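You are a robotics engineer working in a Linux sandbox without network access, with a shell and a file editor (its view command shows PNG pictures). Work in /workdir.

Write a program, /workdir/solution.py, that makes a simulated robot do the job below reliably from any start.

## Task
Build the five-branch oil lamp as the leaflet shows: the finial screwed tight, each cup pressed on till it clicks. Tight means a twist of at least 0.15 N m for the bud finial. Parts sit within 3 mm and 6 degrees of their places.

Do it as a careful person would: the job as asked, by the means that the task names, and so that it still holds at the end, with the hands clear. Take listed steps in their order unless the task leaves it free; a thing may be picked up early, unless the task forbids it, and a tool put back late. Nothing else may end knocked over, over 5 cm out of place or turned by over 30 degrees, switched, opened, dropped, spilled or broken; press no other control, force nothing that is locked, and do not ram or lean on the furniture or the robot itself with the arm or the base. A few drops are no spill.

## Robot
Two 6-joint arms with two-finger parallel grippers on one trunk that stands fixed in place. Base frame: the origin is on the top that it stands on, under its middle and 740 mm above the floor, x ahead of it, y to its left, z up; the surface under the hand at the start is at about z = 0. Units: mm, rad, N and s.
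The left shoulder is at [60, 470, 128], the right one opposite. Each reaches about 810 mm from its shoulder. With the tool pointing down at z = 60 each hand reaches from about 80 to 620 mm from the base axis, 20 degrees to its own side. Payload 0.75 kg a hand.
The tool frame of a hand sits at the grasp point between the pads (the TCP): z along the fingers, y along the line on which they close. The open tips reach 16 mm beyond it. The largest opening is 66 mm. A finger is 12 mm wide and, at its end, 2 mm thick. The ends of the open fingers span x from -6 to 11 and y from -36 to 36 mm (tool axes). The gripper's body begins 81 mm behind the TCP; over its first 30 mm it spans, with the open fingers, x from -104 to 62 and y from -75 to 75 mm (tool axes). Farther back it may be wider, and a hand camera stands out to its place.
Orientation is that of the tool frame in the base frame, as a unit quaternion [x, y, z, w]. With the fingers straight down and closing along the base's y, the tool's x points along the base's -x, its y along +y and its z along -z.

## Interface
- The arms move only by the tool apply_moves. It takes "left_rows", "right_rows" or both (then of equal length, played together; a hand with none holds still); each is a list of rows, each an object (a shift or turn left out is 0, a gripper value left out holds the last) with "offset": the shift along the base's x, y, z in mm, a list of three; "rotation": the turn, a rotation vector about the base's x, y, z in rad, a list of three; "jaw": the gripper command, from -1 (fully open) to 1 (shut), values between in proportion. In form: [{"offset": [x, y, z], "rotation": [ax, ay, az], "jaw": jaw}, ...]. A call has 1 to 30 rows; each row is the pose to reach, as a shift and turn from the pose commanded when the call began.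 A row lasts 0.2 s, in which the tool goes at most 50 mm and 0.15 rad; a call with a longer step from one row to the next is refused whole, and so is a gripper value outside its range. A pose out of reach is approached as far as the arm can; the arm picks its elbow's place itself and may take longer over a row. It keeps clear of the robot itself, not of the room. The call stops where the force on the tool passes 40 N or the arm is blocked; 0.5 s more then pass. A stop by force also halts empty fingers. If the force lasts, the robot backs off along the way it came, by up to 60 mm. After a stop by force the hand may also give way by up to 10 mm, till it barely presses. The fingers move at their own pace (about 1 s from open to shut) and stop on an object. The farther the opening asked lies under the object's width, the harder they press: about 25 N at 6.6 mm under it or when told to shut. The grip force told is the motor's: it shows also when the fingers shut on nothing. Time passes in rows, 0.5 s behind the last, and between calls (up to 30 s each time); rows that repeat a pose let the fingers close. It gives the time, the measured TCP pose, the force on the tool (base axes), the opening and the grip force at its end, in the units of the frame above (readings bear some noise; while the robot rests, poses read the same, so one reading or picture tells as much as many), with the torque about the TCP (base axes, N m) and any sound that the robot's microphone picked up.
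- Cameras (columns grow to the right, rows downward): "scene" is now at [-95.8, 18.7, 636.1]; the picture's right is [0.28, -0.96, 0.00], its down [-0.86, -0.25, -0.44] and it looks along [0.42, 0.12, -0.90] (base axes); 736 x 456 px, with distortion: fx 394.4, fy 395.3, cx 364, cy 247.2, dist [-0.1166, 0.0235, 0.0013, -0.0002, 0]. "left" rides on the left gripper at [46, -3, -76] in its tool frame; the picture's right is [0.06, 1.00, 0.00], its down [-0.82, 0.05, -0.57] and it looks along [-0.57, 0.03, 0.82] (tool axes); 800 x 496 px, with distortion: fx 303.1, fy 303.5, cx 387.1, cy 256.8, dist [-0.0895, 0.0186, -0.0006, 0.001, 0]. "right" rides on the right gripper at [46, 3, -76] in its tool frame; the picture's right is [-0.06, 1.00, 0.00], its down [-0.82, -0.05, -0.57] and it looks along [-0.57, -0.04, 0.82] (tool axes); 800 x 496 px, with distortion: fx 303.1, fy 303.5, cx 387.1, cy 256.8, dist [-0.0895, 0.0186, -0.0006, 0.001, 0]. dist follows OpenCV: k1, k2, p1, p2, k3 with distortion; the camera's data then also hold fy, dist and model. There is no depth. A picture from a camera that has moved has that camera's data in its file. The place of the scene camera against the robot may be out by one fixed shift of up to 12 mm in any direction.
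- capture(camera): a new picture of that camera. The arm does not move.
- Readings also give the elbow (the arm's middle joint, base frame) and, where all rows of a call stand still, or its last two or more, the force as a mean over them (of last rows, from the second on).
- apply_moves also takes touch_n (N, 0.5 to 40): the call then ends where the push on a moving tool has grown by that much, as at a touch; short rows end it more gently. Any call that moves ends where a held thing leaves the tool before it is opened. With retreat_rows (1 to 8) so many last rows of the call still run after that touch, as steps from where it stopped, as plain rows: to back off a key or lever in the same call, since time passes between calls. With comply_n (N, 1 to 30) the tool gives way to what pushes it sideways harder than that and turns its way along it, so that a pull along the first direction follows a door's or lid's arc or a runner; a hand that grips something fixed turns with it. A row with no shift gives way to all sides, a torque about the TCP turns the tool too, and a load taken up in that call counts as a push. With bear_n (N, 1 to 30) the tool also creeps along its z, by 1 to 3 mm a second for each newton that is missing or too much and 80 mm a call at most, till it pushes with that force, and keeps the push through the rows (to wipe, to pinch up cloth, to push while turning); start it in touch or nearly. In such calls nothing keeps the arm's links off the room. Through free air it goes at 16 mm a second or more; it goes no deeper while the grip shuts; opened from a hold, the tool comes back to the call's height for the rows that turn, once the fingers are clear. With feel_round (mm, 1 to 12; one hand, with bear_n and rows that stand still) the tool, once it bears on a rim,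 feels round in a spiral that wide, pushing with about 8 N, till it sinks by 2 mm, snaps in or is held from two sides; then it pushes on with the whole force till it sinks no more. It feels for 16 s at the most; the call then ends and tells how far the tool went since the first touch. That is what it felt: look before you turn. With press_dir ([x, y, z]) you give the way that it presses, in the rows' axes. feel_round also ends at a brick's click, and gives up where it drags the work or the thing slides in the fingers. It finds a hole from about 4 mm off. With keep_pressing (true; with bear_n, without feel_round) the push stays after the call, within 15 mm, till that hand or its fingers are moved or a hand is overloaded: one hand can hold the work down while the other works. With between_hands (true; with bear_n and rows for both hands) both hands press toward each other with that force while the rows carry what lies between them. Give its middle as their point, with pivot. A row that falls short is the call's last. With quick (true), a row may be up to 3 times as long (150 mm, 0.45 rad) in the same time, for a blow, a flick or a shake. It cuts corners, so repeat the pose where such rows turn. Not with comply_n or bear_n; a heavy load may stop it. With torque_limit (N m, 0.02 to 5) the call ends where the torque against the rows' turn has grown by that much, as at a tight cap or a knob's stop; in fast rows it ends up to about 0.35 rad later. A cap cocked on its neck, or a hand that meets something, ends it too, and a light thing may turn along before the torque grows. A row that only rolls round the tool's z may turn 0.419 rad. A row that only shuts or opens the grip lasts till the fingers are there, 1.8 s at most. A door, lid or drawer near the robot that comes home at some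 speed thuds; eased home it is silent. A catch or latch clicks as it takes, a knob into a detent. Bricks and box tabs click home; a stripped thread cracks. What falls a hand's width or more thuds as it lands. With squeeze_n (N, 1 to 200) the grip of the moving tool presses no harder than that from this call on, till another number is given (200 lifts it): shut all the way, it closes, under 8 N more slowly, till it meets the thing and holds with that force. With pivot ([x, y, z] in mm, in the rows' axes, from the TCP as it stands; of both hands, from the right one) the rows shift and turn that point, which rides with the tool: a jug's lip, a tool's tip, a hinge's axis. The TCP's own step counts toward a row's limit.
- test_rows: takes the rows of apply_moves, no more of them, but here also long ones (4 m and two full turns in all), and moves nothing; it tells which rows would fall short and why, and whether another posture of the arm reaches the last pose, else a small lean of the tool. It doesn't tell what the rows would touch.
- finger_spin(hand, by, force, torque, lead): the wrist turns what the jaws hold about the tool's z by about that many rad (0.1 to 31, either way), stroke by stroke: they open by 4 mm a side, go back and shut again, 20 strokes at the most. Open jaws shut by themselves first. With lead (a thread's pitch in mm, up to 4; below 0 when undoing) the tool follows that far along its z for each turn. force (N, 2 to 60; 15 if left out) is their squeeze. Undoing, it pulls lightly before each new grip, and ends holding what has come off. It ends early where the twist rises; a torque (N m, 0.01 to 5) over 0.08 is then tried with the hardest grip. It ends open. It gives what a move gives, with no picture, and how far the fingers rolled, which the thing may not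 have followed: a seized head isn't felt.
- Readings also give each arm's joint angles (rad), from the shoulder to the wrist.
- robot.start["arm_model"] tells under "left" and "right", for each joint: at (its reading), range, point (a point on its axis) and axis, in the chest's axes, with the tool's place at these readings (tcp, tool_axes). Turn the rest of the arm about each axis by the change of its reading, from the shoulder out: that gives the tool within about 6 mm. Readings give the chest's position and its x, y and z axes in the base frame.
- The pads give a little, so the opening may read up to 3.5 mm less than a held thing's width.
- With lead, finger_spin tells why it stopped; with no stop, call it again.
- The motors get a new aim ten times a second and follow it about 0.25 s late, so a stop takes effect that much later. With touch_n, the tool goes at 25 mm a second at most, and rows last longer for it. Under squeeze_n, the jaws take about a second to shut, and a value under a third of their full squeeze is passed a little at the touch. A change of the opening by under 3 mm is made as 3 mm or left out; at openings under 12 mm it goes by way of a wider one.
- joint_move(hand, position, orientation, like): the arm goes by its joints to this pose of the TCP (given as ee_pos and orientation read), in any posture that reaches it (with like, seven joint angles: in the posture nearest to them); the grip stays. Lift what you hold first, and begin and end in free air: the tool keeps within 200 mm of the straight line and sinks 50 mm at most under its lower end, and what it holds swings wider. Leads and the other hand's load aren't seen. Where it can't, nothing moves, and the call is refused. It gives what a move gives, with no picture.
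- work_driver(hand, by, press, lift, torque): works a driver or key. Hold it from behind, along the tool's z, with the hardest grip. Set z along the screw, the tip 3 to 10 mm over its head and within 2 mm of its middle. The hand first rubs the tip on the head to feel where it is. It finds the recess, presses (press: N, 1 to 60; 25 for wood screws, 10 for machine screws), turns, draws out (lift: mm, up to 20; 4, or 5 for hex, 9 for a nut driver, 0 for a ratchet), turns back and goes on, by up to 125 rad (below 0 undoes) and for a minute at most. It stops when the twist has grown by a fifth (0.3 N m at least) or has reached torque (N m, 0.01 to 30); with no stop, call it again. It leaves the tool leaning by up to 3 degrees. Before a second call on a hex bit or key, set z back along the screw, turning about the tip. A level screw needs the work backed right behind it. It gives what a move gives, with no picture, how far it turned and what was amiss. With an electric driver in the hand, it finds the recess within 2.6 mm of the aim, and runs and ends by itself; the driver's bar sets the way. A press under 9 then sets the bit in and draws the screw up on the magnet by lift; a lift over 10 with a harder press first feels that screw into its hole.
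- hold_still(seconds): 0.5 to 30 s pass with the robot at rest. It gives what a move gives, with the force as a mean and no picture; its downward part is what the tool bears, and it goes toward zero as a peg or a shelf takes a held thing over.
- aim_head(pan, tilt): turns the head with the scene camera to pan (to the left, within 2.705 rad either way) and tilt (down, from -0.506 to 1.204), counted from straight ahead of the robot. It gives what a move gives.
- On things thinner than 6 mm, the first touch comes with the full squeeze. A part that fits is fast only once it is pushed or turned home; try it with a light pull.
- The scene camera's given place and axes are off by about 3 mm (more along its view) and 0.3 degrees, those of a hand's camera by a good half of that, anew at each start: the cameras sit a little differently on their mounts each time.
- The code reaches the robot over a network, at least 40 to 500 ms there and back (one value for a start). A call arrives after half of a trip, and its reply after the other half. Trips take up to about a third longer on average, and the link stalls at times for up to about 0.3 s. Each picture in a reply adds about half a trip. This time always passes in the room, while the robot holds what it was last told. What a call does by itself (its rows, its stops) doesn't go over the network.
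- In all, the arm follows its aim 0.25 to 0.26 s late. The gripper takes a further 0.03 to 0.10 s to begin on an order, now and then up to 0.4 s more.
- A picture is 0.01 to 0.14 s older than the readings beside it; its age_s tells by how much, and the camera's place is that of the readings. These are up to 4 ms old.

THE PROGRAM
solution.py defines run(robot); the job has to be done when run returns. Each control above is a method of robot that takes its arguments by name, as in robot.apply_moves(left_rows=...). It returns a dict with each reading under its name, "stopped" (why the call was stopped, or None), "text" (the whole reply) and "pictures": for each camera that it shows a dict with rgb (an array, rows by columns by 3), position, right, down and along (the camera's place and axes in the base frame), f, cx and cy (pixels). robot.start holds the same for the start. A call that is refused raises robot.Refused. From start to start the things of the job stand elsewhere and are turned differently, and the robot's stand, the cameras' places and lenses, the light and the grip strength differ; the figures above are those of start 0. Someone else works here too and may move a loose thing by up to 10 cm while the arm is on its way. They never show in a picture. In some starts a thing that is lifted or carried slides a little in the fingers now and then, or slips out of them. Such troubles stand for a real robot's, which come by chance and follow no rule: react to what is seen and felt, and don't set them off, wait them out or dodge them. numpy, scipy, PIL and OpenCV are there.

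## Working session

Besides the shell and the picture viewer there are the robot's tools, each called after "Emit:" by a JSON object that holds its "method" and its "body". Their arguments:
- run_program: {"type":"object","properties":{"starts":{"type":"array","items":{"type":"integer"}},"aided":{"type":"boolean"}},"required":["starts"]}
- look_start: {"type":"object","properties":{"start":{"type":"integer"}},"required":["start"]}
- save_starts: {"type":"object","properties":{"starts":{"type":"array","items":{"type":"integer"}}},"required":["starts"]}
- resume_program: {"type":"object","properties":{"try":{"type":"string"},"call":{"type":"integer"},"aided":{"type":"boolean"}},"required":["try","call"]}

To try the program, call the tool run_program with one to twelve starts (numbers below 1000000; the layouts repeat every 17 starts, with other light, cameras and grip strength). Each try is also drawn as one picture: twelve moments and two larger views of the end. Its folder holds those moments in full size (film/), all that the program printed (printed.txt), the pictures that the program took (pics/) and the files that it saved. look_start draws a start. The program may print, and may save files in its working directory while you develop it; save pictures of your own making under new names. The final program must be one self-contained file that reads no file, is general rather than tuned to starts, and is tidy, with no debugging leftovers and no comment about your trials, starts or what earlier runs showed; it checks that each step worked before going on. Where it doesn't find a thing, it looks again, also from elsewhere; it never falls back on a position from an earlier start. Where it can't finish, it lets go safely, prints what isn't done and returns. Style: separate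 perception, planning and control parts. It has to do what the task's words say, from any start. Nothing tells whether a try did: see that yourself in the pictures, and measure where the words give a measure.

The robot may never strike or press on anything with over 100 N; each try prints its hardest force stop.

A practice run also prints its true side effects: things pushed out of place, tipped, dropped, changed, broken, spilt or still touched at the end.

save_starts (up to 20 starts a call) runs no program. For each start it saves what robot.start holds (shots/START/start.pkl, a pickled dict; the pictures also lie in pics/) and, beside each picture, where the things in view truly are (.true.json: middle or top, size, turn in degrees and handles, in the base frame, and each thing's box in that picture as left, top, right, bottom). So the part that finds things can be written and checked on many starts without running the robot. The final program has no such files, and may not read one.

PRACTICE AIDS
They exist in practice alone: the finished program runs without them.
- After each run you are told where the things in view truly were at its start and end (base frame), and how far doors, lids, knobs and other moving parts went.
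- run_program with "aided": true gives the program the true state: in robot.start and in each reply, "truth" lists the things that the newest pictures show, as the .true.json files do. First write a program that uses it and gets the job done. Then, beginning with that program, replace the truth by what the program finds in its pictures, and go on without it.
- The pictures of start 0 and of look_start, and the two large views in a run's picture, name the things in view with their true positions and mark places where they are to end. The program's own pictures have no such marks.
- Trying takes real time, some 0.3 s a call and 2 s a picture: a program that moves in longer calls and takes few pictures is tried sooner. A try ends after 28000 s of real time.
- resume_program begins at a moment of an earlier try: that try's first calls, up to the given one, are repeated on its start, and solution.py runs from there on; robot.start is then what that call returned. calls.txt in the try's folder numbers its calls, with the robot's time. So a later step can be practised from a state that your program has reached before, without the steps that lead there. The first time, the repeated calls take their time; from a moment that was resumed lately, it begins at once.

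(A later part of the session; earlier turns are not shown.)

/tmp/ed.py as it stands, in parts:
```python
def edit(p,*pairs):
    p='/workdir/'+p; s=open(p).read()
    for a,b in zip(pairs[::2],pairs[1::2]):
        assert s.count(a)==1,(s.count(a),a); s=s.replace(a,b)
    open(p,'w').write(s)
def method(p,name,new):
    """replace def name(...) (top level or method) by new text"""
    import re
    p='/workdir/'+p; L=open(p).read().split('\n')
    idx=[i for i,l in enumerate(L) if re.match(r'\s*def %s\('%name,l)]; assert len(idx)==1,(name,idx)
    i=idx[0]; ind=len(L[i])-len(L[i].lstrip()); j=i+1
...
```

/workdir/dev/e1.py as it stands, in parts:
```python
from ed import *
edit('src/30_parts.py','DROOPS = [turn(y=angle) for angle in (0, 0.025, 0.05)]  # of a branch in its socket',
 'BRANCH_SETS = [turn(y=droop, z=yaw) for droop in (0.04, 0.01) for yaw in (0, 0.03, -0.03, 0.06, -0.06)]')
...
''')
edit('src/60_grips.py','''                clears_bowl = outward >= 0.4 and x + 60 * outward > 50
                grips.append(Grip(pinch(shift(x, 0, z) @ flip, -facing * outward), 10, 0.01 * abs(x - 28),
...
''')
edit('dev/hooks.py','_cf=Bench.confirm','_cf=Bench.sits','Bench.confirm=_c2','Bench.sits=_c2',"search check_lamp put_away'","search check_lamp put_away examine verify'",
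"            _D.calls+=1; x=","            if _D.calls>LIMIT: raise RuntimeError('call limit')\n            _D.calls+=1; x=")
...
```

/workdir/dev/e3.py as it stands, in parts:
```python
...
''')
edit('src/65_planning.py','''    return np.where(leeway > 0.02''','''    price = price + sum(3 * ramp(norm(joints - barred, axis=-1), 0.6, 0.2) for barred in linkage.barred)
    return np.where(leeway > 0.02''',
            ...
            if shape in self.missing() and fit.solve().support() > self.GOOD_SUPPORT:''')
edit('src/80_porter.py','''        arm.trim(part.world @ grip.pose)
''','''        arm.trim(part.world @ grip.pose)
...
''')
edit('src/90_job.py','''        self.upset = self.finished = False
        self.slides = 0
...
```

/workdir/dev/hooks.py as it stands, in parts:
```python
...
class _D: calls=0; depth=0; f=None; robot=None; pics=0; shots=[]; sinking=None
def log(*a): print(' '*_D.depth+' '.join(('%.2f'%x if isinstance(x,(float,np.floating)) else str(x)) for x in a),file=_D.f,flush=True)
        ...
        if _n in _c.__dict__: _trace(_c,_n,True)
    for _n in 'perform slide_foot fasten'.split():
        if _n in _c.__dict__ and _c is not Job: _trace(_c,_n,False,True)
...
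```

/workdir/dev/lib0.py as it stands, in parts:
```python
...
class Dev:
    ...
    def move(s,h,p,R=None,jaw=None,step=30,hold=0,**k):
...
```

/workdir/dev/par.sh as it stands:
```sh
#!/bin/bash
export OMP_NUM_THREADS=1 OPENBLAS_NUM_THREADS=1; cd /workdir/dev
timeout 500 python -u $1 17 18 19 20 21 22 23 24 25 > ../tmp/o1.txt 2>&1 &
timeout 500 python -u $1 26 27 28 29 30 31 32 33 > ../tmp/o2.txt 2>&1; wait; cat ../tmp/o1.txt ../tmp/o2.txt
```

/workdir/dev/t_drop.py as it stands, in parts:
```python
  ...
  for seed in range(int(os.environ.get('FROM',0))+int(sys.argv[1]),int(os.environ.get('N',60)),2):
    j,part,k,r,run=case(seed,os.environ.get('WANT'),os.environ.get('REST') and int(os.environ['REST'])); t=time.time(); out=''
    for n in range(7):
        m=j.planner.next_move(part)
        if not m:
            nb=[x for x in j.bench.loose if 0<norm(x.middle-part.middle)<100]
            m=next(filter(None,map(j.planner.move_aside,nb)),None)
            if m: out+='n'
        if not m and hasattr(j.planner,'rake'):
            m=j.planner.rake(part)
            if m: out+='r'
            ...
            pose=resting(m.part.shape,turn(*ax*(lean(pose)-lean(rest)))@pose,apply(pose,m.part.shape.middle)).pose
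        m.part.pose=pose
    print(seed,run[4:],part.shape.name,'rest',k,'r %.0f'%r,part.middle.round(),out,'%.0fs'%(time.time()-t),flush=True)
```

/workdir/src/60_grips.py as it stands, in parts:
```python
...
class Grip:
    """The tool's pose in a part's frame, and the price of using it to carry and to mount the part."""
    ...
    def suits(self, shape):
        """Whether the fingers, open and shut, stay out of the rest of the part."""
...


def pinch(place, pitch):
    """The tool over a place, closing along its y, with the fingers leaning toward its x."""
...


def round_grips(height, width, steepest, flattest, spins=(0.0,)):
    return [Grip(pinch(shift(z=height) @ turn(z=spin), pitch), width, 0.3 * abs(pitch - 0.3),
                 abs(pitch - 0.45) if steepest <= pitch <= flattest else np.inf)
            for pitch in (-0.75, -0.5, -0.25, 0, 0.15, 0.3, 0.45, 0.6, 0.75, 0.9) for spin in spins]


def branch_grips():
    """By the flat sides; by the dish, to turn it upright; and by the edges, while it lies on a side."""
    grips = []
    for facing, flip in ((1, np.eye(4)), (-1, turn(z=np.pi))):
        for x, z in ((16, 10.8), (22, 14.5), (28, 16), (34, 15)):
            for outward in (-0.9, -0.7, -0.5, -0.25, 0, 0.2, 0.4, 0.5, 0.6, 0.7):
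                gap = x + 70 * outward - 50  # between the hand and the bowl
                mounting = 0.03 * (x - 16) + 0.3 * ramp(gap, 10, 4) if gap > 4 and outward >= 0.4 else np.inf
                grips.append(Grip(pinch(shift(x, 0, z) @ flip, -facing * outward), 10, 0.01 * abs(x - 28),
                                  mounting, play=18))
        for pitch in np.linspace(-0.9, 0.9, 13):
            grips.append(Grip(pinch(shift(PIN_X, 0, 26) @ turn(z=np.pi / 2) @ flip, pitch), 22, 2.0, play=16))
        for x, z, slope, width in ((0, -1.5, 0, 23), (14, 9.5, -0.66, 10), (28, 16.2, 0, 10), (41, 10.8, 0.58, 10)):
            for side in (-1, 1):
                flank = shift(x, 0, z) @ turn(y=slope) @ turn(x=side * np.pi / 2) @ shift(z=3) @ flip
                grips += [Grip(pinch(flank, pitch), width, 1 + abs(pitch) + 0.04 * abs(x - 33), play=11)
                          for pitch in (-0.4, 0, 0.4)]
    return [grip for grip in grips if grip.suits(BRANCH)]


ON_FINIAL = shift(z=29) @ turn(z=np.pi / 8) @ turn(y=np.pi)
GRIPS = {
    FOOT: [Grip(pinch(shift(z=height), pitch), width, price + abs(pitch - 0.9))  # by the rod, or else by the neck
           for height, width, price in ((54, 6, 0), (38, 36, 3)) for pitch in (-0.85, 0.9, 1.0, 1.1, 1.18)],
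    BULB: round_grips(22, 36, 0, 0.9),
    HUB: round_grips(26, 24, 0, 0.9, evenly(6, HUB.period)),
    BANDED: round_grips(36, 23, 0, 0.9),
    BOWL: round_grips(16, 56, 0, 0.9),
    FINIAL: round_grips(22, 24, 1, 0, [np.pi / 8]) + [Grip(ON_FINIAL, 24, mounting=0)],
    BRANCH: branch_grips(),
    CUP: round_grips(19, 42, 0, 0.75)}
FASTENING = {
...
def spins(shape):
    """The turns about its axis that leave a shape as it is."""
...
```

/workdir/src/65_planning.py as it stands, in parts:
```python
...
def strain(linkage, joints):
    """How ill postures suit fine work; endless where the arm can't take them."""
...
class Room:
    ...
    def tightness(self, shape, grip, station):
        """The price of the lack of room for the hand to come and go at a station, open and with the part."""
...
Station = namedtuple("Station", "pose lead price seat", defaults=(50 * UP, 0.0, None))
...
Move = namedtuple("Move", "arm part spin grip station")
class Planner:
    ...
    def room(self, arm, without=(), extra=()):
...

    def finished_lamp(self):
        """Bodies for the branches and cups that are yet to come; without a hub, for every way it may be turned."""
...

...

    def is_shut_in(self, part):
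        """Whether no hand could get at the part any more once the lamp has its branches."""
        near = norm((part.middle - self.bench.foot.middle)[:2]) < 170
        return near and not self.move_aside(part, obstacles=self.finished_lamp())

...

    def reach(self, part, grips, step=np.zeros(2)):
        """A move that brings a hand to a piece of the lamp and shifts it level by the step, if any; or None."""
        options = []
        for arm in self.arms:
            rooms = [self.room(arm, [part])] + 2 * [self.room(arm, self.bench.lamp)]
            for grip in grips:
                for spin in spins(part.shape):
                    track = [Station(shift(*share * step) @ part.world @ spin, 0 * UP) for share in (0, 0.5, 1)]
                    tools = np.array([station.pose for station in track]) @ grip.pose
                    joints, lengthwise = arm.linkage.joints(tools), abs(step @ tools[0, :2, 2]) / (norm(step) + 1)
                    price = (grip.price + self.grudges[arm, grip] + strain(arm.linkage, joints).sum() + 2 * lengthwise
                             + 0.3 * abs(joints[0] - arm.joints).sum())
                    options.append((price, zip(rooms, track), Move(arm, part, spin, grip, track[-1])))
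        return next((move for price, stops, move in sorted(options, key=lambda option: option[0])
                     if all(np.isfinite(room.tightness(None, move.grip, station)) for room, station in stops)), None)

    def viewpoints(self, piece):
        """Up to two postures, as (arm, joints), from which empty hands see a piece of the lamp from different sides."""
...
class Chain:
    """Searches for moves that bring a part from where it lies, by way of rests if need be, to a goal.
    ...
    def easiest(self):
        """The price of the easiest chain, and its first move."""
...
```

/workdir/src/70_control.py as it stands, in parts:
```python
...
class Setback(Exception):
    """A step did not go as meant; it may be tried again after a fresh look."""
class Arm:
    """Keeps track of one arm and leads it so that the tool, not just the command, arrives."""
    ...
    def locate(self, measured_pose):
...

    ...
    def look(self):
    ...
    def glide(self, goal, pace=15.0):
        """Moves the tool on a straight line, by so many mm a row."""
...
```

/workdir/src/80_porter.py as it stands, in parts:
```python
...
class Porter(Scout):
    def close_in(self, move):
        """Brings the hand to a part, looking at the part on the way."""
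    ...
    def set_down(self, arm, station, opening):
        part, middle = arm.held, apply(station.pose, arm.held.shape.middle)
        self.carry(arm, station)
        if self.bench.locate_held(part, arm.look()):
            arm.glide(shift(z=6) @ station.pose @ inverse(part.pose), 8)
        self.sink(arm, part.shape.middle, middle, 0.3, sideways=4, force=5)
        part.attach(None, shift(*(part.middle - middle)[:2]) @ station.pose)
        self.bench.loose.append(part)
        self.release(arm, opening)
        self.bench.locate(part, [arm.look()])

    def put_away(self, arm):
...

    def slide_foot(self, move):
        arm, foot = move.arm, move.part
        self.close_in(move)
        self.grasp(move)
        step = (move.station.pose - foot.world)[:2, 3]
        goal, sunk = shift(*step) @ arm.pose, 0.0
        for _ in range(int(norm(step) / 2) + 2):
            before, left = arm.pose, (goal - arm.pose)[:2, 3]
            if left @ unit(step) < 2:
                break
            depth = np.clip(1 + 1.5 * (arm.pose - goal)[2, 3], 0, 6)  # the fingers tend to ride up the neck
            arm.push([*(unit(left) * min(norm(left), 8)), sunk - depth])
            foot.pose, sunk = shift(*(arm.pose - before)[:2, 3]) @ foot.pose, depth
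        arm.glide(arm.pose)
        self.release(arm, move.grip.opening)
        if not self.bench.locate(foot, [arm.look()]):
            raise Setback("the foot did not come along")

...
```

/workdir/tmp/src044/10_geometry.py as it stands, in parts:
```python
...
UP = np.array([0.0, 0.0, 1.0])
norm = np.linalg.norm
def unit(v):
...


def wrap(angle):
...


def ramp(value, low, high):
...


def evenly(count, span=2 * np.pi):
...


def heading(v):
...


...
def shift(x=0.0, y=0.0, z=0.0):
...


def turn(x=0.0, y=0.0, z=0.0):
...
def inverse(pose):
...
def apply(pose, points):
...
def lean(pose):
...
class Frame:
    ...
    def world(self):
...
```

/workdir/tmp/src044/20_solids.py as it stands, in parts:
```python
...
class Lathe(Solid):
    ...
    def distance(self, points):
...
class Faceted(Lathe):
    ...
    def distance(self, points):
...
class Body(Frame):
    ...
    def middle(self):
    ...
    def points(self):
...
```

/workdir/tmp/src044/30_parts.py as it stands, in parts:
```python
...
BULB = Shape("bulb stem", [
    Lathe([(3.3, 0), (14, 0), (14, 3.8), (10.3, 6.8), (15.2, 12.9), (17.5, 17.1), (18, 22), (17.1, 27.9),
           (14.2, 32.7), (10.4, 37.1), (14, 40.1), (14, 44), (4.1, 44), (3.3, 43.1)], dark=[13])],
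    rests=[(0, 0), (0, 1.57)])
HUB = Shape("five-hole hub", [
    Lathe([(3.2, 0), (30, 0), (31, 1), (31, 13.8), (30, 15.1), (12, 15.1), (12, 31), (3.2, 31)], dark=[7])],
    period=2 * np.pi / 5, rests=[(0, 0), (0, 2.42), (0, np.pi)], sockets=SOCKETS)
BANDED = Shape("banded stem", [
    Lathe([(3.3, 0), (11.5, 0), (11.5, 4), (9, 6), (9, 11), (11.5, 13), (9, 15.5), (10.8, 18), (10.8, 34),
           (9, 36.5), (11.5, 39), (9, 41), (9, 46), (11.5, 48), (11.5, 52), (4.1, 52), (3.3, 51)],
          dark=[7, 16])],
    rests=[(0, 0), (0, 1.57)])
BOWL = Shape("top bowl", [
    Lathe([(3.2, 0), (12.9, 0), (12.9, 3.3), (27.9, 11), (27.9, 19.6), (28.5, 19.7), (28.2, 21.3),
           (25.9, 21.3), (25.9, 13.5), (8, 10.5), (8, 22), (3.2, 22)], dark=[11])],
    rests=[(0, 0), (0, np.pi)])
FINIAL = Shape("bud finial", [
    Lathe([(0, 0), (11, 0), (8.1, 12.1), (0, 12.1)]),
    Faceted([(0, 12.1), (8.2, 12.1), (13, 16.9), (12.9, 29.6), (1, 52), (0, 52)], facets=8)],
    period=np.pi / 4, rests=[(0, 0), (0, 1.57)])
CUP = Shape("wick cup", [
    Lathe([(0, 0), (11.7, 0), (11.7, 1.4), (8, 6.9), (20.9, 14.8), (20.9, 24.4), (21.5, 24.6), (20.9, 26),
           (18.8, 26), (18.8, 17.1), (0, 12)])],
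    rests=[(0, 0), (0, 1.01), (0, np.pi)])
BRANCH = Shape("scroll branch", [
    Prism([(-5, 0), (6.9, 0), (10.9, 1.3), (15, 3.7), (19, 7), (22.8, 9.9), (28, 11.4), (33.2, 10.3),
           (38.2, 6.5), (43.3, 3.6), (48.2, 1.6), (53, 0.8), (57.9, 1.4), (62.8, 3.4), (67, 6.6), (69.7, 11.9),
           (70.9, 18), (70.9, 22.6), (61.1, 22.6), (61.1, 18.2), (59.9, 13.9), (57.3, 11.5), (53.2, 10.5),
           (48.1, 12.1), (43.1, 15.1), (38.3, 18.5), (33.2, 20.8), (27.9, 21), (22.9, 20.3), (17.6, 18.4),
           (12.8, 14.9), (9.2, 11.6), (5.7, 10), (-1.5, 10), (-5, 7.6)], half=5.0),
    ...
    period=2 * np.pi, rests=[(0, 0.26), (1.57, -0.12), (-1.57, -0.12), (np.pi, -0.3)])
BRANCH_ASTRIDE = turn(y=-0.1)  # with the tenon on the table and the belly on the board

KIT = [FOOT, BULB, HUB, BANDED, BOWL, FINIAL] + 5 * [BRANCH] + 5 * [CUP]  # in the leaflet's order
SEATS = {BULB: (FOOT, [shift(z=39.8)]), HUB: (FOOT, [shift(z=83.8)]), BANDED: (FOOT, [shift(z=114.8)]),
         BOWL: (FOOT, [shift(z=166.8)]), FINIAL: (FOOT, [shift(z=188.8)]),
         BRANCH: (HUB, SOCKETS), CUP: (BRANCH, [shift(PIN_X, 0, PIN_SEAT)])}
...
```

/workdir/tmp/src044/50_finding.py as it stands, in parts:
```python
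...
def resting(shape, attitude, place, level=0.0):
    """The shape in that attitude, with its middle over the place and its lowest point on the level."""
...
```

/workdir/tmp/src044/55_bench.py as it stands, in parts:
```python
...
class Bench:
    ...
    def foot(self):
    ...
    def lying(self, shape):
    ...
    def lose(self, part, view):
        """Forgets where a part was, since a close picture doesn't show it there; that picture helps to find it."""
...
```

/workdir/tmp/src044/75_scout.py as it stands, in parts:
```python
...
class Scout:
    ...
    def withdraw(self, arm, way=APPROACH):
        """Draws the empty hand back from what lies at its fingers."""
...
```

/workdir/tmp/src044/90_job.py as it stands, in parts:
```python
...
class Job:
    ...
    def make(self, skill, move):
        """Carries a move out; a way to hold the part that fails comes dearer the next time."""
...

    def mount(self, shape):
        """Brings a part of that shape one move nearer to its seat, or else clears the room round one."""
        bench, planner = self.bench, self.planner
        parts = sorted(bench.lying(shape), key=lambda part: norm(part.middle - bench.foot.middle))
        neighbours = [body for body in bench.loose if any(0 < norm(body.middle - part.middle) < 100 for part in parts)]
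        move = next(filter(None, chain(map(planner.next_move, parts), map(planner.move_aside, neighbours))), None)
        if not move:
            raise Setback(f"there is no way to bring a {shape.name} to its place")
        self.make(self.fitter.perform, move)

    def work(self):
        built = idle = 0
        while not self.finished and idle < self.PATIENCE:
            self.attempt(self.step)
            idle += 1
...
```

```bash
cd /workdir/dev; python - <<'E'
from ed import *
method('src/65_planning.py','rests','''
    def places(self, part, keep_clear=()):
        """Points on the table that have room for the part, each with the gap round it."""
        others = [body for body in self.bench.bodies() + self.finished_lamp() + list(keep_clear) if body is not part]
        cloud = np.concatenate([body.points[::3, :2] for body in others])
        places = np.mgrid[100:501:50, -400:401:50].reshape(2, -1).T
        gaps = [norm(cloud - place, axis=1).min() - part.shape.radius for place in places]
        return [(place, gap) for place, gap in zip(places, gaps) if gap > 15]

    def rests(self, part, keep_clear=(), attitudes=()):
        """Stations on the table: in the given attitudes, else in the part's usual rest and lying as it does now."""
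        shape = part.shape
        present = min(shape.rests, key=lambda rest: norm(rest[2, :3] - part.world[2, :3]) if shape is BRANCH
                      else abs(lean(rest) - lean(part.world)))
        poses = [resting(shape, turn(z=yaw) @ rest, np.zeros(2)).pose
                 for rest in attitudes or [rest for rest in shape.rests if rest is present or rest is shape.rests[0]]
                 for yaw in (evenly(12) if lean(rest) > 0.1 else evenly(3, shape.period) if shape.period else [0])]
        return [Station(shift(*place) @ pose, price=0.6 * ramp(gap, 60, 15))
                for place, gap in self.places(part, keep_clear) for pose in poses]
''')
edit('src/65_planning.py','''    def is_shut_in(self, part):''','''    def tip_over(self, part):
        """The first move toward letting a part that lies upside down fall into a better rest, or None."""
        if lean(part.world) < 2:
            return None
        return Chain(self, part, self.rests(part, attitudes=TIPPING[part.shape]), self.rests(part)).easiest()[1]

    def shove(self, part):
        """A move that pushes a part out into the open with the shut fingers, or None."""
        others = [body for body in self.bench.bodies() if body is not part]
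        steps = sorted((place - part.middle[:2] for place, gap in self.places(part) if gap > 25), key=norm)
        for step in [step for step in steps if norm(step) > 60][:20]:
            swept = np.concatenate([apply(shift(*share * step), part.points) for share in (0.25, 0.5, 0.75)])
            if all(body.distance(swept).min() > 0 for body in others):
                grips = [Grip(inverse(part.world) @ pinch(shift(*part.middle[:2] - way * unit(step), 11) @ turn(z=yaw),
                                                          pitch), 0, way / 20, play=0)
                         for way, yaw, pitch in product((28, 38, 48), evenly(12), (-0.6, 0, 0.5, 0.95))]
                if move := self.reach(part, grips, step + 15 * unit(step)):
                    return move
        return None

    def is_shut_in(self, part):''')
method('src/65_planning.py','reach','''
    def reach(self, part, grips, step=np.zeros(2)):
        """A move that brings a hand to a piece of the lamp, or beside a loose part, and on by the step; or None."""
        options, on_lamp = [], part in self.bench.lamp
        touched, moved, turns = ([part], self.bench.lamp, spins(part.shape)) if on_lamp else ([], [part], [np.eye(4)])
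        for arm in self.arms:
            rooms = [self.room(arm, touched)] + 3 * [self.room(arm, moved)]
            for grip, spin in product(grips, turns):
                track = [Station(shift(*share * step) @ part.world @ spin, 0 * UP) for share in np.linspace(0, 1, 4)]
                tools = np.array([station.pose for station in track]) @ grip.pose
                joints, lengthwise = arm.linkage.joints(tools), abs(step @ tools[0, :2, 2]) / (norm(step) + 1)
                price = (grip.price + self.grudges[arm, grip] + 3 * strain(arm.linkage, joints).mean() + 2 * lengthwise
                         + 0.3 * abs(joints[0] - arm.joints).sum())
                options.append((price, zip(rooms, track), Move(arm, part, spin, grip, track[-1])))
        return next((move for price, stops, move in sorted(options, key=lambda option: option[0]) if np.isfinite(price)
                     and all(np.isfinite(room.tightness(None, move.grip, station)) for room, station in stops)), None)
''')
edit('src/30_parts.py','''BRANCH_ASTRIDE = turn(y=-0.1)  # with the tenon on the table and the belly on the board
''','''BRANCH_ASTRIDE = turn(y=-0.1)  # with the tenon on the table and the belly on the board
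# Attitudes from which a part that has lain upside down falls onto its side or its base.
TIPPING = {HUB: [turn(y=1.1)], BOWL: [turn(y=1.35)], CUP: [turn(y=1.6)],
           BRANCH: [turn(y=-0.25) @ turn(x=x) for x in (2.4, -2.4)]}
''')
method('src/60_grips.py','round_grips','''
def round_grips(shape, height, width, flattest=-1.0, spins=(0.0,), price=0.0):
    """From above, where those from upright to the flattest can mount the part, and from all round."""
    pitches = -0.75, -0.5, -0.25, 0, 0.15, 0.3, 0.45, 0.6, 0.75, 0.9, *np.linspace(1.1, 5.2, 19)
    grips = [Grip(pinch(shift(z=height) @ turn(z=spin), pitch), width, price + 0.3 * abs(wrap(pitch - 0.3)),
                  abs(pitch - 0.45) if 0 <= pitch <= flattest else np.inf) for pitch in pitches for spin in spins]
    return [grip for grip in grips if grip.suits(shape)]
''')
edit('src/60_grips.py','''    BULB: round_grips(22, 36, 0, 0.9),
    HUB: round_grips(26, 24, 0, 0.9, evenly(6, HUB.period)),
    BANDED: round_grips(36, 23, 0, 0.9),
    BOWL: round_grips(16, 56, 0, 0.9),
    FINIAL: round_grips(22, 24, 1, 0, [np.pi / 8]) + [Grip(ON_FINIAL, 24, mounting=0)],
    BRANCH: branch_grips(),
    CUP: round_grips(19, 42, 0, 0.75)}''','''    BULB: round_grips(BULB, 22, 36, 0.9),
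    HUB: round_grips(HUB, 26, 24, 0.9, evenly(6, HUB.period)) + round_grips(HUB, 7, 62, price=3),
    BANDED: round_grips(BANDED, 36, 23, 0.9),
    BOWL: round_grips(BOWL, 16, 56, 0.9),
    FINIAL: round_grips(FINIAL, 22, 24, spins=[np.pi / 8]) + [Grip(ON_FINIAL, 24, mounting=0)],
    BRANCH: branch_grips(),
    CUP: round_grips(CUP, 19, 42, 0.75)}''','''        for pitch in np.linspace(-0.9, 0.9, 13):
''','''        for pitch in (2.3, 2.8, 3.4, 3.9):
            grips.append(Grip(pinch(shift(42, 0, 9) @ flip, pitch), 10, 1.0, play=11))
        for pitch in np.linspace(-0.9, 0.9, 13):
''','''"""By the flat sides; by the dish, to turn it upright; and by the edges, while it lies on a side."""''','''"""By the flat sides, from above or below; by the dish, to turn it upright; by the edges, while on a side."""''')
method('src/90_job.py','mount','''
    def mount(self, shape):
        """Brings a part of that shape one move nearer to its seat, or else makes one easier to get at."""
        bench, planner, fitter = self.bench, self.planner, self.fitter
        parts = sorted(bench.lying(shape), key=lambda part: norm(part.middle - bench.foot.middle))
        neighbours = [body for body in bench.loose if any(0 < norm(body.middle - part.middle) < 100 for part in parts)]
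        for bodies, plan, skill in ((parts, planner.next_move, fitter.perform),
                                    (parts, planner.tip_over, fitter.perform),
                                    (neighbours, planner.move_aside, fitter.perform),
                                    (parts, planner.shove, fitter.shove)):
            if move := next(filter(None, map(plan, bodies)), None):
                return self.make(skill, move)
        raise Setback(f"there is no way to bring a {shape.name} to its place")
''')
edit('src/80_porter.py','''        self.bench.locate(part, [arm.look()])
''','''        view = arm.look()
        if not self.bench.locate(part, [view]):
            self.bench.lose(part, view)
''','''    def slide_foot(self, move):''','''    def shove(self, move):
        arm, part = move.arm, move.part
        self.close_in(move)
        self.bench.loose.remove(part)
        arm.glide(shift(*(move.station.pose - part.world)[:2, 3]) @ arm.pose, 5)
        self.withdraw(arm)
        self.bench.lose(part, arm.look())

    def slide_foot(self, move):''')
edit('dev/t_drop.py','''        if not m:
            nb=''','''        if not m:
            m=j.planner.tip_over(part)
            if m: out+='t'
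        if not m:
            nb=''',"hasattr(j.planner,'rake')","1","j.planner.rake(","j.planner.shove(",'''        m.part.pose=pose
''','''        if m.part.shape is BRANCH and 2<lean(pose)<2.6:
            pose=resting(BRANCH,turn(z=heading(pose[:3,0]))@BRANCH.rests[1 if pose[2,1]>0 else 2],apply(pose,BRANCH.middle)).pose
        m.part.pose=pose
''',"t=time.time(); out=''","t=time.time(); out=''; p0=part.middle","part.middle.round(),out","p0.round(),out")
edit('dev/hooks.py',"'perform slide_foot fasten'","'perform slide_foot fasten shove'")
E
cat > t_g.py <<'E'
from shots import *
for s,g in GRIPS.items():
    ps=sorted({round(float(wrap(np.pi-Rotation.from_matrix(x.pose[:3,:3]).as_euler('ZYZ')[1])*np.sign(-x.pose[2,0]+1e-9)),2) for x in g}) if s is not BRANCH else ''
    print(s.name,len(g),sum(np.isfinite(x.mounting) for x in g),ps)
E
python t_g.py 2>/dev/null
```

```text
lamp foot 10 0 [-0.85, 0.9, 1.0, 1.1, 1.18]
bulb stem 29 7 [-3.13, -2.91, -2.68, -2.45, -2.22, -1.99, -1.77, -1.54, -1.31, -1.08, -0.75, -0.5, -0.25, 0.0, 0.15, 0.3, 0.45, 0.6, 0.75, 0.9, 1.1, 1.33, 1.56, 1.78, 2.01, 2.24, 2.47, 2.69, 2.92]
five-hole hub 113 42 [-3.13, -2.91, -2.68, -2.45, -2.22, -1.99, -1.77, -1.54, -1.31, -1.08, -0.75, -0.5, -0.25, 0.0, 0.15, 0.3, 0.45, 0.6, 0.75, 0.9, 1.1, 1.33, 1.56, 1.78, 2.01, 2.24, 2.47, 2.69, 2.92]
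banded stem 29 7 [-3.13, -2.91, -2.68, -2.45, -2.22, -1.99, -1.77, -1.54, -1.31, -1.08, -0.75, -0.5, -0.25, 0.0, 0.15, 0.3, 0.45, 0.6, 0.75, 0.9, 1.1, 1.33, 1.56, 1.78, 2.01, 2.24, 2.47, 2.69, 2.92]
top bowl 29 7 [-3.13, -2.91, -2.68, -2.45, -2.22, -1.99, -1.77, -1.54, -1.31, -1.08, -0.75, -0.5, -0.25, 0.0, 0.15, 0.3, 0.45, 0.6, 0.75, 0.9, 1.1, 1.33, 1.56, 1.78, 2.01, 2.24, 2.47, 2.69, 2.92]
bud finial 25 1 [-3.13, -2.91, -2.68, -2.45, -2.22, -1.99, -1.77, -1.54, -1.31, -1.08, -0.5, -0.25, 0.0, 0.3, 0.45, 0.9, 1.1, 1.33, 1.56, 1.78, 2.01, 2.24, 2.47, 2.69, 2.92]
scroll branch 142 22 
wick cup 29 6 [-3.13, -2.91, -2.68, -2.45, -2.22, -1.99, -1.77, -1.54, -1.31, -1.08, -0.75, -0.5, -0.25, 0.0, 0.15, 0.3, 0.45, 0.6, 0.75, 0.9, 1.1, 1.33, 1.56, 1.78, 2.01, 2.24, 2.47, 2.69, 2.92]
```

```bash
cd /workdir/dev; python - <<'E'
from ed import *
method('src/60_grips.py','round_grips','''
def round_grips(shape, height, width, flattest=-1.0, spins=(0.0,), price=0.0):
    """From above, where those from upright to the flattest can mount the part; and from all round, if it has fallen."""
    places = [shift(z=height) @ turn(z=spin) for spin in spins]
    above = [Grip(pinch(place, pitch), width, price + 0.3 * abs(pitch - 0.3),
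                  abs(pitch - 0.45) if 0 <= pitch <= flattest else np.inf)
             for pitch in (-0.75, -0.5, -0.25, 0, 0.15, 0.3, 0.45, 0.6, 0.75, 0.9) for place in places]
    around = [Grip(pinch(place, pitch), width, price + 2) for pitch in np.linspace(1.1, 5.2, 19) for place in places]
    return above + [grip for grip in around if grip.suits(shape)]
''')
E
export OMP_NUM_THREADS=1 OPENBLAS_NUM_THREADS=1; (N=60 timeout 550 python t_drop.py 0 > ../tmp/d0.txt 2>&1 & N=60 timeout 550 python t_drop.py 1 > ../tmp/d1.txt 2>&1; wait); cat ../tmp/d0.txt ../tmp/d1.txt | sort -k3,6 | sed 's/  */ /g' | grep -v '\] ~*! '
```

```text
22 start40 five-hole hub rest 1 r 96 [281. 36. 20.] t~t~! 5s
52 start63 five-hole hub rest 1 r 145 [117. 92. 20.] t~! 3s
44 start40 scroll branch rest 0 r 104 [113. 43. 14.] X 6s
12 start44 scroll branch rest 1 r 131 [406. 128. 10.] n~r~~~! 4s
26 start50 scroll branch rest 1 r 100 [349. 110. 10.] r~~! 2s
16 start51 scroll branch rest 2 r 126 [394. 40. 10.] n~r~~~! 2s
17 start55 scroll branch rest 3 r 91 [ 173. -172. 14.] n~X 6s
28 start55 scroll branch rest 3 r 185 [ 277. -324. 14.] t~~! 1s
4 start50 scroll branch rest 3 r 136 [392. 49. 14.] t~~! 2s
41 start63 scroll branch rest 3 r 180 [156. 256. 14.] t~~! 2s
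46 start47 scroll branch rest 3 r 191 [466. 200. 14.] t~~~! 2s
49 start51 scroll branch rest 3 r 121 [ 203. -116. 14.] t~~~! 1s
5 start51 scroll branch rest 3 r 175 [115. -47. 14.] X 7s
50 start55 scroll branch rest 3 r 178 [ 88. -192. 14.] t~~~! 2s
51 start58 scroll branch rest 3 r 110 [167. -26. 14.] t~~! 1s
30 start63 top bowl rest 1 r 183 [177. 272. 11.] n~r~r~r~r~r~r~ 48s
9 start65 top bowl rest 1 r 107 [ 208. -194. 11.] n~r~n~r~r~r~r~ 41s
35 start47 wick cup rest 1 r 130 [421. 50. 17.] r~~! 4s
47 start49 wick cup rest 1 r 130 [345. 48. 17.] r~~! 4s
13 start47 wick cup rest 2 r 181 [369. -66. 13.] n~n~r~r~r~n~r~ 50s
15 start50 wick cup rest 2 r 176 [159. 216. 13.] r~r~r~r~r~r~r~ 55s
21 start53 wick cup rest 2 r 149 [ 271. -348. 13.] r~r~r~r~r~r~r~ 66s
37 start50 wick cup rest 2 r 156 [400. 135. 13.] X 10s
42 start65 wick cup rest 2 r 127 [ 373. -228. 13.] r~r~n~r~r~r~r~ 52s
55 start40 wick cup rest 2 r 183 [235. 165. 13.] r~r~r~r~r~r~r~ 58s
57 start47 wick cup rest 2 r 131 [372. -8. 13.] r~r~n~r~r~r~r~ 53s
```

```bash
cd /workdir/dev; python - <<'E'
from ed import *
method('src/60_grips.py','round_grips','''
def round_grips(shape, height, width, flattest=-1.0, spins=(0.0,), price=0.0):
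    """From above, where those from upright to the flattest can mount the part; and from all round, if it has fallen."""
    above = [Grip(pinch(shift(z=height) @ turn(z=spin), pitch), width, price + 0.3 * abs(pitch - 0.3),
                  abs(pitch - 0.45) if 0 <= pitch <= flattest else np.inf)
             for pitch in (-0.75, -0.5, -0.25, 0, 0.15, 0.3, 0.45, 0.6, 0.75, 0.9) for spin in spins]
    around = [Grip(pinch(shift(z=min(height, shape.high[2] - 10)) @ turn(z=spins[0]), pitch), width, price + 2)
              for pitch in np.linspace(1.1, 5.2, 27)]
    return above + [grip for grip in around if grip.suits(shape)]
''')
E
export OMP_NUM_THREADS=1 OPENBLAS_NUM_THREADS=1; (N=150 timeout 550 python t_drop.py 0 > ../tmp/d0.txt 2>&1 & N=150 timeout 550 python t_drop.py 1 > ../tmp/d1.txt 2>&1; wait); cat ../tmp/d?.txt | wc -l; cat ../tmp/d0.txt ../tmp/d1.txt | sort -k3,6 | sed 's/  */ /g' | grep -v '\] t\?~*! '
```

```text
150
101 start47 bud finial rest 1 r 117 [328. -13. 13.] n~n~r~n~r~r~r~ 5s
109 start53 bud finial rest 1 r 179 [ 308. -383. 13.] n~n~r~r~r~r~r~ 4s
144 start44 bud finial rest 1 r 78 [265. 259. 13.] n~X 3s
76 start53 bud finial rest 1 r 198 [ 226. -384. 13.] n~r~r~n~r~r~r~ 4s
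63 start63 bulb stem rest 1 r 96 [307. 197. 18.] n~~! 3s
22 start40 five-hole hub rest 1 r 96 [281. 36. 20.] t~t~! 5s
134 start47 five-hole hub rest 2 r 156 [349. 250. 16.] r~r~n~r~r~r~r~ 15s
44 start40 scroll branch rest 0 r 104 [113. 43. 14.] X 6s
12 start44 scroll branch rest 1 r 131 [406. 128. 10.] n~r~~~! 5s
26 start50 scroll branch rest 1 r 100 [349. 110. 10.] r~~! 2s
115 start51 scroll branch rest 2 r 148 [147. -71. 10.] r~~~! 2s
16 start51 scroll branch rest 2 r 126 [394. 40. 10.] n~r~~~! 2s
107 start63 scroll branch rest 3 r 135 [249. -25. 14.] r~t~~! 3s
137 start51 scroll branch rest 3 r 106 [194. 16. 14.] X 6s
17 start55 scroll branch rest 3 r 91 [ 173. -172. 14.] n~X 6s
5 start51 scroll branch rest 3 r 175 [115. -47. 14.] X 7s
35 start47 wick cup rest 1 r 130 [421. 50. 17.] r~~! 5s
47 start49 wick cup rest 1 r 130 [345. 48. 17.] r~~! 5s
67 start44 wick cup rest 1 r 87 [202. 178. 17.] X 11s
81 start50 wick cup rest 1 r 98 [340. 18. 17.] r~! 9s
99 start40 wick cup rest 1 r 150 [ 62. -77. 17.] X 9s
146 start49 wick cup rest 2 r 119 [136. 23. 13.] X 16s
93 start51 wick cup rest 2 r 141 [153. 5. 13.] X 18s
96 start63 wick cup rest 2 r 165 [104. 60. 13.] X 17s
98 start53 wick cup rest 2 r 181 [ 471. -125. 13.] X 11s
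```

```bash
cd /workdir/dev; grep -h finial ../tmp/d?.txt | sed 's/  */ /g'; cat ../src/50_finding.py
```

```text
38 start51 bud finial rest 0 r 102 [ 270. -133. 26.] ~! 0s
76 start53 bud finial rest 1 r 198 [ 226. -384. 13.] n~r~r~n~r~r~r~ 4s
126 start51 bud finial rest 0 r 192 [465. 46. 26.] ~! 0s
144 start44 bud finial rest 1 r 78 [265. 259. 13.] n~X 3s
101 start47 bud finial rest 1 r 117 [328. -13. 13.] n~n~r~n~r~r~r~ 5s
109 start53 bud finial rest 1 r 179 [ 308. -383. 13.] n~n~r~r~r~r~r~ 4s
# ======================================================================================
# Perception, part 2: finding things whose place is not known
# ======================================================================================


def within_reach(points):
    gaps = [norm(points[..., :2] - shoulder[:2], axis=-1) for shoulder in SHOULDERS.values()]
    return (np.min(gaps, axis=0) < 760) & (points[..., 0] > -90) & (abs(points[..., 1]) < 830)


def resting(shape, attitude, place, level=0.0):
    """The shape in that attitude, with its middle over the place and its lowest point on the level."""
    x, y = place[:2] - apply(attitude, shape.middle)[:2]
    return Body(shape, shift(x, y, level - apply(attitude, shape.points)[:, 2].min()) @ attitude)


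def stands_plainly(body):
    """Whether the body is in its usual rest on the table itself."""
    return body.world[2, :3] @ body.shape.rests[0][2, :3] > 0.997 and body.points[:, 2].min() < 3


def resting_doubt(body, sideways, spin):
    height, tilt = (0, 0) if stands_plainly(body) else (2.0, 0.1)
    turnable = body.shape.period or 0.1 < lean(body.world) < 3
    return body.doubt([sideways, sideways, height], [tilt, tilt, spin * bool(turnable)], shift(*body.middle))


def settle(body, poses, play, views, scenery, riders=None, reaches=(3, 2, 1), loyalty=0.0):
    """Fits the body, within its play, from each of the poses on; keeps the best fit and gives its support.

    Another pose has to beat the first one by the loyalty.
    """
    outcomes = []
    for body.pose in poses:
        fit = Fit(views, riders or [body], [body.doubt(*play)], scenery).refine([reaches])
        outcomes.append((fit.support() - loyalty * bool(outcomes), body.pose))
    support, body.pose = max(outcomes, key=lambda outcome: outcome[0])
    return support


def spin_to_fit(body, views, scenery, loyalty=0.0):
    """Turns a body with sockets or facets about its axis to where they show."""
    poses = [body.pose @ turn(z=body.shape.period * k / 7) for k in (0, 1, -1, 2, -2, 3, -3)]
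    settle(body, poses, ([0.5, 0.5, 0], [0, 0, 0.06]), views, scenery, loyalty=loyalty)


def silhouette(view, body):
    """The body's soft mask in the picture, and the pixel at the mask's top left corner."""
    local = apply(inverse(view.world), body.points)
    pixels = np.clip(view.to_pixels(local), -40, view.size + 40)
    gap = int(np.clip(7 * view.focal[0] / max(local[:, 2].mean(), 1), 2, 20)) + 1
    corner = np.int32(np.floor(pixels.min(0))) - gap - 1
    columns, rows = np.int32(2 * (pixels - corner) + 1).T
    mask = np.zeros([(cells.max() // 2 + gap + 2) * 2 for cells in (rows, columns)], np.uint8)
    mask[rows, columns] = 1
    mask = cv2.morphologyEx(mask, cv2.MORPH_CLOSE, cv2.getStructuringElement(cv2.MORPH_ELLIPSE, (4 * gap + 1,) * 2))
    return cv2.resize(np.float32(mask), None, fx=0.5, fy=0.5, interpolation=cv2.INTER_AREA), corner


class Scan:
    """Sorts a picture's pixels by colour, against that of the table top, and explains them by shapes."""

    MARGIN = 160
    SMALLEST_PATCH = 230.0  # square mm
    LEAST_MERIT = 0.85

    def __init__(self, view):
        self.view = view
        red, green, blue = cv2.split(np.log(cv2.GaussianBlur(np.float32(view.rgb), (0, 0), 0.7) + 8))
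        colours = cv2.merge([red - green, green - blue, red])
        grid = np.mgrid[4:view.size[0]:12, 4:view.size[1]:12].reshape(2, -1).T
        columns, rows = grid[within_reach(view.on_level(grid, 0))].T
        samples = colours[rows, columns]
        greener_half = samples[samples[:, 0] <= np.median(samples[:, 0])]
        self.redder, self.yellower, self.lighter = cv2.split(colours - np.median(greener_half, axis=0))
        self.evidence = None

    def largest_patch(self, mask, level):
        """The outline, cast on a level, of the largest patch that reaches into the working area."""
        mask = cv2.morphologyEx(np.uint8(mask), cv2.MORPH_OPEN, np.ones((5, 5)))
        contours = cv2.findContours(mask, cv2.RETR_EXTERNAL, cv2.CHAIN_APPROX_SIMPLE)[0]
        for contour in sorted(contours, key=cv2.contourArea, reverse=True):
            points = self.view.on_level(contour[:, 0], level)
            if cv2.contourArea(contour) > 1500 and (norm(points[:, :2] - [350, 0], axis=1) < 400).any():
                return points[:, :2]
        return None

    def leaflet(self):
        points = self.largest_patch((self.lighter > 0.6) & (self.redder > 0.15) & (self.yellower < 0), 0)
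        if points is None:
            return None
        left, right = (points[(points @ [-1, side]).argmax()] for side in (0.5, -0.5))
        return Body(LEAFLET, shift(*(left + right) / 2) @ turn(z=heading(left - right) - np.pi / 2))

    def board(self):
        points = self.largest_patch((self.redder > 0.33) & (abs(self.yellower - 0.22) < 0.15), BOARD_TOP)
        if points is None:
            return None
        middle, sides, angle = cv2.minAreaRect(np.float32(points))
        board = Body(BOARD, shift(*middle) @ turn(z=np.radians(angle + 90 * (sides[0] > sides[1]))))
        Fit([self.view], [board], [board.doubt([7, 12, 0], [0, 0, 0.03])]).solve()
        return board

    def region(self, body):
        mask = np.zeros(self.view.size[::-1], np.uint8)
        points = body.points[self.view.shows(body.points, border=-60)]
        return cv2.fillConvexPoly(mask, cv2.convexHull(np.int32(self.view.project(points) + 0.5)), 1) \
            if len(points) else mask

    def table(self):
        """A mask of the table top with all that lies on it."""
        bare = np.uint8((abs(self.redder) < 0.12) & (abs(self.yellower) < 0.15) & (self.lighter < 0.45))
        bare = cv2.morphologyEx(bare, cv2.MORPH_OPEN, np.ones((15, 15)))
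        return cv2.fillConvexPoly(0 * bare, cv2.convexHull(cv2.findNonZero(bare)), 1) if bare.any() else bare

    def weigh_pixels(self, scenery):
        """Evidence for unknown brass: 1 for it, -1 against it, 0 where a pixel tells nothing."""
        evidence = ramp(self.redder, 0.12, 0.36) + ramp(self.redder + self.yellower, 0.25, 0.7) - 1
        for body in scenery + self.view.screens:
            if body.shape is BOARD:
                evidence = np.where(self.region(body), 2 * ramp(self.yellower, 0.28, 0.46) - 1, evidence)
            elif body.shape not in KIT or body not in scenery:
                evidence[self.region(body) > 0] = 0
        self.evidence = np.pad(np.float32(evidence) * self.table(), self.MARGIN)
        for body in scenery:
            if body.shape in KIT and self.view.shows(body.points).any():
                self.explain(body)

    def window(self, corner, shape):
        column, row = np.maximum(corner + self.MARGIN, 0)
        return self.evidence[row:row + shape[0], column:column + shape[1]]

    def explain(self, body):
        mask, corner = silhouette(self.view, body)
        self.window(corner, mask.shape)[cv2.dilate(mask, np.ones((5, 5))) > 0.5] = 0

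    def cover(self, body):
        """The evidence within the body's silhouette, and the silhouette's area."""
        mask, corner = silhouette(self.view, body)
        return (self.window(corner, mask.shape) * mask).sum(), mask.sum()

    def largest_unexplained(self):
        """The place of the largest patch of unknown brass, half its extent in pixels, and its mask."""
        brass = cv2.morphologyEx(np.uint8(self.evidence > 0.3), cv2.MORPH_OPEN, np.ones((3, 3)))
        _, labels, boxes, centres = cv2.connectedComponentsWithStats(brass)
        places = self.view.on_level(centres - self.MARGIN, 15)
        depths = apply(inverse(self.view.world), places)[:, 2]
        areas = boxes[:, 4] * (depths / self.view.focal[0]) ** 2 * within_reach(places)
        areas[0] = 0
        best = areas.argmax()
        return (places[best], boxes[best, 2:4] // 2, labels == best) if areas[best] > self.SMALLEST_PATCH else None

    def slide(self, body, leeway):
        """Shifts the body on its level to where its silhouette covers the most evidence."""
        mask, corner = silhouette(self.view, body)
        sums = cv2.matchTemplate(self.window(corner - leeway, mask.shape + 2 * leeway[::-1]), mask, cv2.TM_CCORR)
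        _, gain, _, at = cv2.minMaxLoc(sums)
        middle = body.middle
        place = self.view.on_level(self.view.project(middle) + at - leeway, middle[2])[0]
        body.pose = shift(*place - middle) @ body.pose
        return gain

    def guesses(self, place, leeway, shapes, boards):
        """For each shape and way to rest the best placings on a patch; the likeliest come first."""
        found = []
        for shape in shapes:
            ways = [(rest, level) for rest in shape.rests for level in [0] + [BOARD_TOP] * len(boards)]
            ways += [(BRANCH_ASTRIDE, 0) for _ in boards if shape is BRANCH]
            for rest, level in ways:
                count = 40 if shape is BRANCH else 12 if 0.1 < lean(rest) < 3 else 1
                bodies = [resting(shape, turn(z=yaw) @ rest, place, level) for yaw in evenly(count)]
                gains = np.array([self.slide(body, leeway) for body in bodies])
                peaks = np.flatnonzero((gains >= np.roll(gains, 1)) & (gains >= np.roll(gains, -1)))
                found += [(gains[k], bodies[k]) for k in peaks
                          if all(-7 < board.distance(bodies[k].points).min() < (3 if level else np.inf)
                                 for board in boards)]
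        found.sort(key=lambda guess: -guess[0] * (1.15 if stands_plainly(guess[1]) else 1))
        bodies = [body for gain, body in found
                  if gain >= 0.55 * found[0][0] and norm(body.middle - found[0][1].middle) < 35]
        return [body for rank, body in enumerate(bodies) if rank < 7 or lean(body.world) < 0.3]

    def merit(self, body, area, scenery, witnesses):
        """Fits a guess to the pictures and tells how well it explains them."""
        witnesses = [view for view in witnesses if view is not self.view and view.shows(body.middle)
                     and not view.hidden(body.middle[None], scenery)[0]]
        views = [self.view] + sorted(witnesses, key=lambda view: norm(view.world[:3, 3] - body.middle))[:3]
        Fit(views, [body], [resting_doubt(body, 2.5, 0.1)], scenery).solve(2 + 4 * stands_plainly(body))
        if body.shape is HUB:
            spin_to_fit(body, views, scenery)
        fit = Fit(views, [body], [resting_doubt(body, 1.5, 0.05)], scenery).refine([(1.5, 1)])
        gain, own_area = self.cover(body)
        return gain / max(area, own_area) * (fit.support() > 0.3) + fit.support() - 0.12 * (not stands_plainly(body))

    def parts(self, wanted, scenery, witnesses=()):
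        """Bodies for as many of the wanted shapes as the picture shows besides the scenery."""
        self.weigh_pixels(scenery)
        spots = []
        for _ in range(len(wanted) + 8):
            if not (patch := self.largest_unexplained()):
                break
            place, extent, mask = patch
            boards = [body for body in scenery if body.shape is BOARD and body.distance(place) < 45]
            guesses = self.guesses(place, np.minimum(extent + 14, 80), dict.fromkeys(wanted), boards)
            areas = [self.cover(body)[1] for body in guesses]
            rated = sorted(((self.merit(body, areas[0], scenery, witnesses), body) for body in guesses),
                           key=lambda guess: -guess[0])
            if rated and rated[0][0] > self.LEAST_MERIT:
                spots.append(rated)
                self.explain(rated[0][1])
            else:
                self.evidence[mask] = 0
        table = [[next((guess for guess in spot if guess[1].shape is shape), (0, None)) for shape in wanted]
                 for spot in spots]
        merits = np.reshape([[guess[0] for guess in row] for row in table], (len(spots), len(wanted)))
        pairs = zip(*linear_sum_assignment(np.maximum(merits, self.LEAST_MERIT), maximize=True))
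        return [table[spot][k][1] for spot, k in pairs if merits[spot, k] > self.LEAST_MERIT]
```

```bash
cd /workdir/dev; python - <<'E'
from ed import *
edit('src/30_parts.py','period=np.pi / 4, rests=[(0, 0), (0, 1.57)])','period=np.pi / 4, rests=[(0, 0), (1.57, np.pi / 8)])')
E
cat > case_drop.py <<'E'
RESUME=None; LIMIT=2000
_D.carry=None; _D.rng=None; _D.jaw=None
def _cy(s,arm,station,_f=Porter.carry):
    if _D.rng is None: _D.rng=np.random.default_rng(int(abs(sum(_D.robot.start['left_ee_pos']))*10)+SEED)
    _D.carry=_D.rng.random()<ODDS.get(arm.held.shape,0.3)
    try: return _f(s,arm,station)
    finally: _D.carry=False
Porter.carry=_cy
SEED=0; ODDS={BRANCH:0.15,CUP:0.25}
def _pd(s,aims,opening,_f=Arm.play):
    if _D.carry and s.held and len(aims)>7:
        _D.carry=False; k=int(_D.rng.integers(0,len(aims)-3)); r=_D.robot.r; am=r.apply_moves; wide=1-2*min(s.opening+14,66)/66; name=s.held.shape.name
        class R:
            def apply_moves(_,**kw): kw[s.name+'_rows'][k]['jaw']=wide; return am(**kw)
        _D.robot.r=R()
        try: _f(s,aims[:k+4],None)
        finally: _D.robot.r=r
        log('!! STOP (let fall on purpose)',name,s.linkage.pose(aims[k])[:3,3].round(),'#%d'%_D.calls)
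        _f(s,[s.aim],0); s.held=None; raise Setback('let fall')
    return _f(s,aims,opening)
Arm.play=_pd
E
cp case_drop.py case.py; export OMP_NUM_THREADS=1 OPENBLAS_NUM_THREADS=1; (WANT=finial REST=1 N=10 timeout 550 python t_drop.py 0 > ../tmp/d0.txt 2>&1 & WANT=hub N=20 timeout 550 python t_drop.py 1 > ../tmp/d1.txt 2>&1; wait); cat ../tmp/d0.txt ../tmp/d1.txt | sort -k3,6 | sed 's/  */ /g'; ./par.sh t_plan.py | cut -c1-200
```

```text
0 start40 bud finial rest 1 r 159 [ 106. -144. 13.] ~! 0s
2 start47 bud finial rest 1 r 176 [450. 197. 13.] ~~! 1s
4 start50 bud finial rest 1 r 141 [371. -11. 13.] ~~! 1s
6 start55 bud finial rest 1 r 118 [202. -22. 13.] n~~~! 2s
8 start63 bud finial rest 1 r 103 [302. 205. 13.] n~r~~~! 2s
1 start44 five-hole hub rest 0 r 168 [126. 146. 16.] ! 0s
3 start49 five-hole hub rest 0 r 186 [ 82. -125. 15.] ! 1s
5 start51 five-hole hub rest 0 r 100 [368. -92. 16.] ! 1s
7 start58 five-hole hub rest 0 r 131 [127. -12. 16.] ! 1s
9 start65 five-hole hub rest 0 r 182 [ 453. -218. 16.] ! 1s
17 start55 five-hole hub rest 1 r 126 [ 189. -186. 20.] t~! 2s
11 start40 five-hole hub rest 2 r 151 [97. 96. 16.] n~r~n~r~n~n~r~ 14s
13 start47 five-hole hub rest 2 r 137 [405. 193. 16.] r~r~n~r~r~r~r~ 14s
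15 start50 five-hole hub rest 2 r 142 [390. 19. 16.] n~n~r~r~n~r~r~ 11s
19 start63 five-hole hub rest 2 r 140 [208. 239. 16.] n~r~r~r~r~r~r~ 14s
Traceback (most recent call last):
  File "/workdir/dev/t_plan.py", line 52, in <module>
    try: j.work()
         ~~~~~~^^
  File "/workdir/src/90_job.py", line 108, in work
    self.attempt(self.step)
    ~~~~~~~~~~~~^^^^^^^^^^^
  File "/workdir/src/90_job.py", line 23, in attempt
    action()
    ~~~~~~^^
  File "/workdir/src/90_job.py", line 60, in step
    self.mount(shape)
    ~~~~~~~~~~^^^^^^^
  File "/workdir/src/90_job.py", line 100, in mount
    (parts, planner.shove, fitter.shove)):
                           ^^^^^^^^^^^^
AttributeError: 'F' object has no attribute 'shove'
Traceback (most recent call last):
  File "/workdir/dev/t_plan.py", line 52, in <module>
    try: j.work()
         ~~~~~~^^
  File "/workdir/src/90_job.py", line 108, in work
    self.attempt(self.step)
    ~~~~~~~~~~~~^^^^^^^^^^^
  File "/workdir/src/90_job.py", line 23, in attempt
    action()
    ~~~~~~^^
  File "/workdir/src/90_job.py", line 60, in step
    self.mount(shape)
    ~~~~~~~~~~^^^^^^^
  File "/workdir/src/90_job.py", line 100, in mount
    (parts, planner.shove, fitter.shove)):
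                           ^^^^^^^^^^^^
AttributeError: 'F' object has no attribute 'shove'
```

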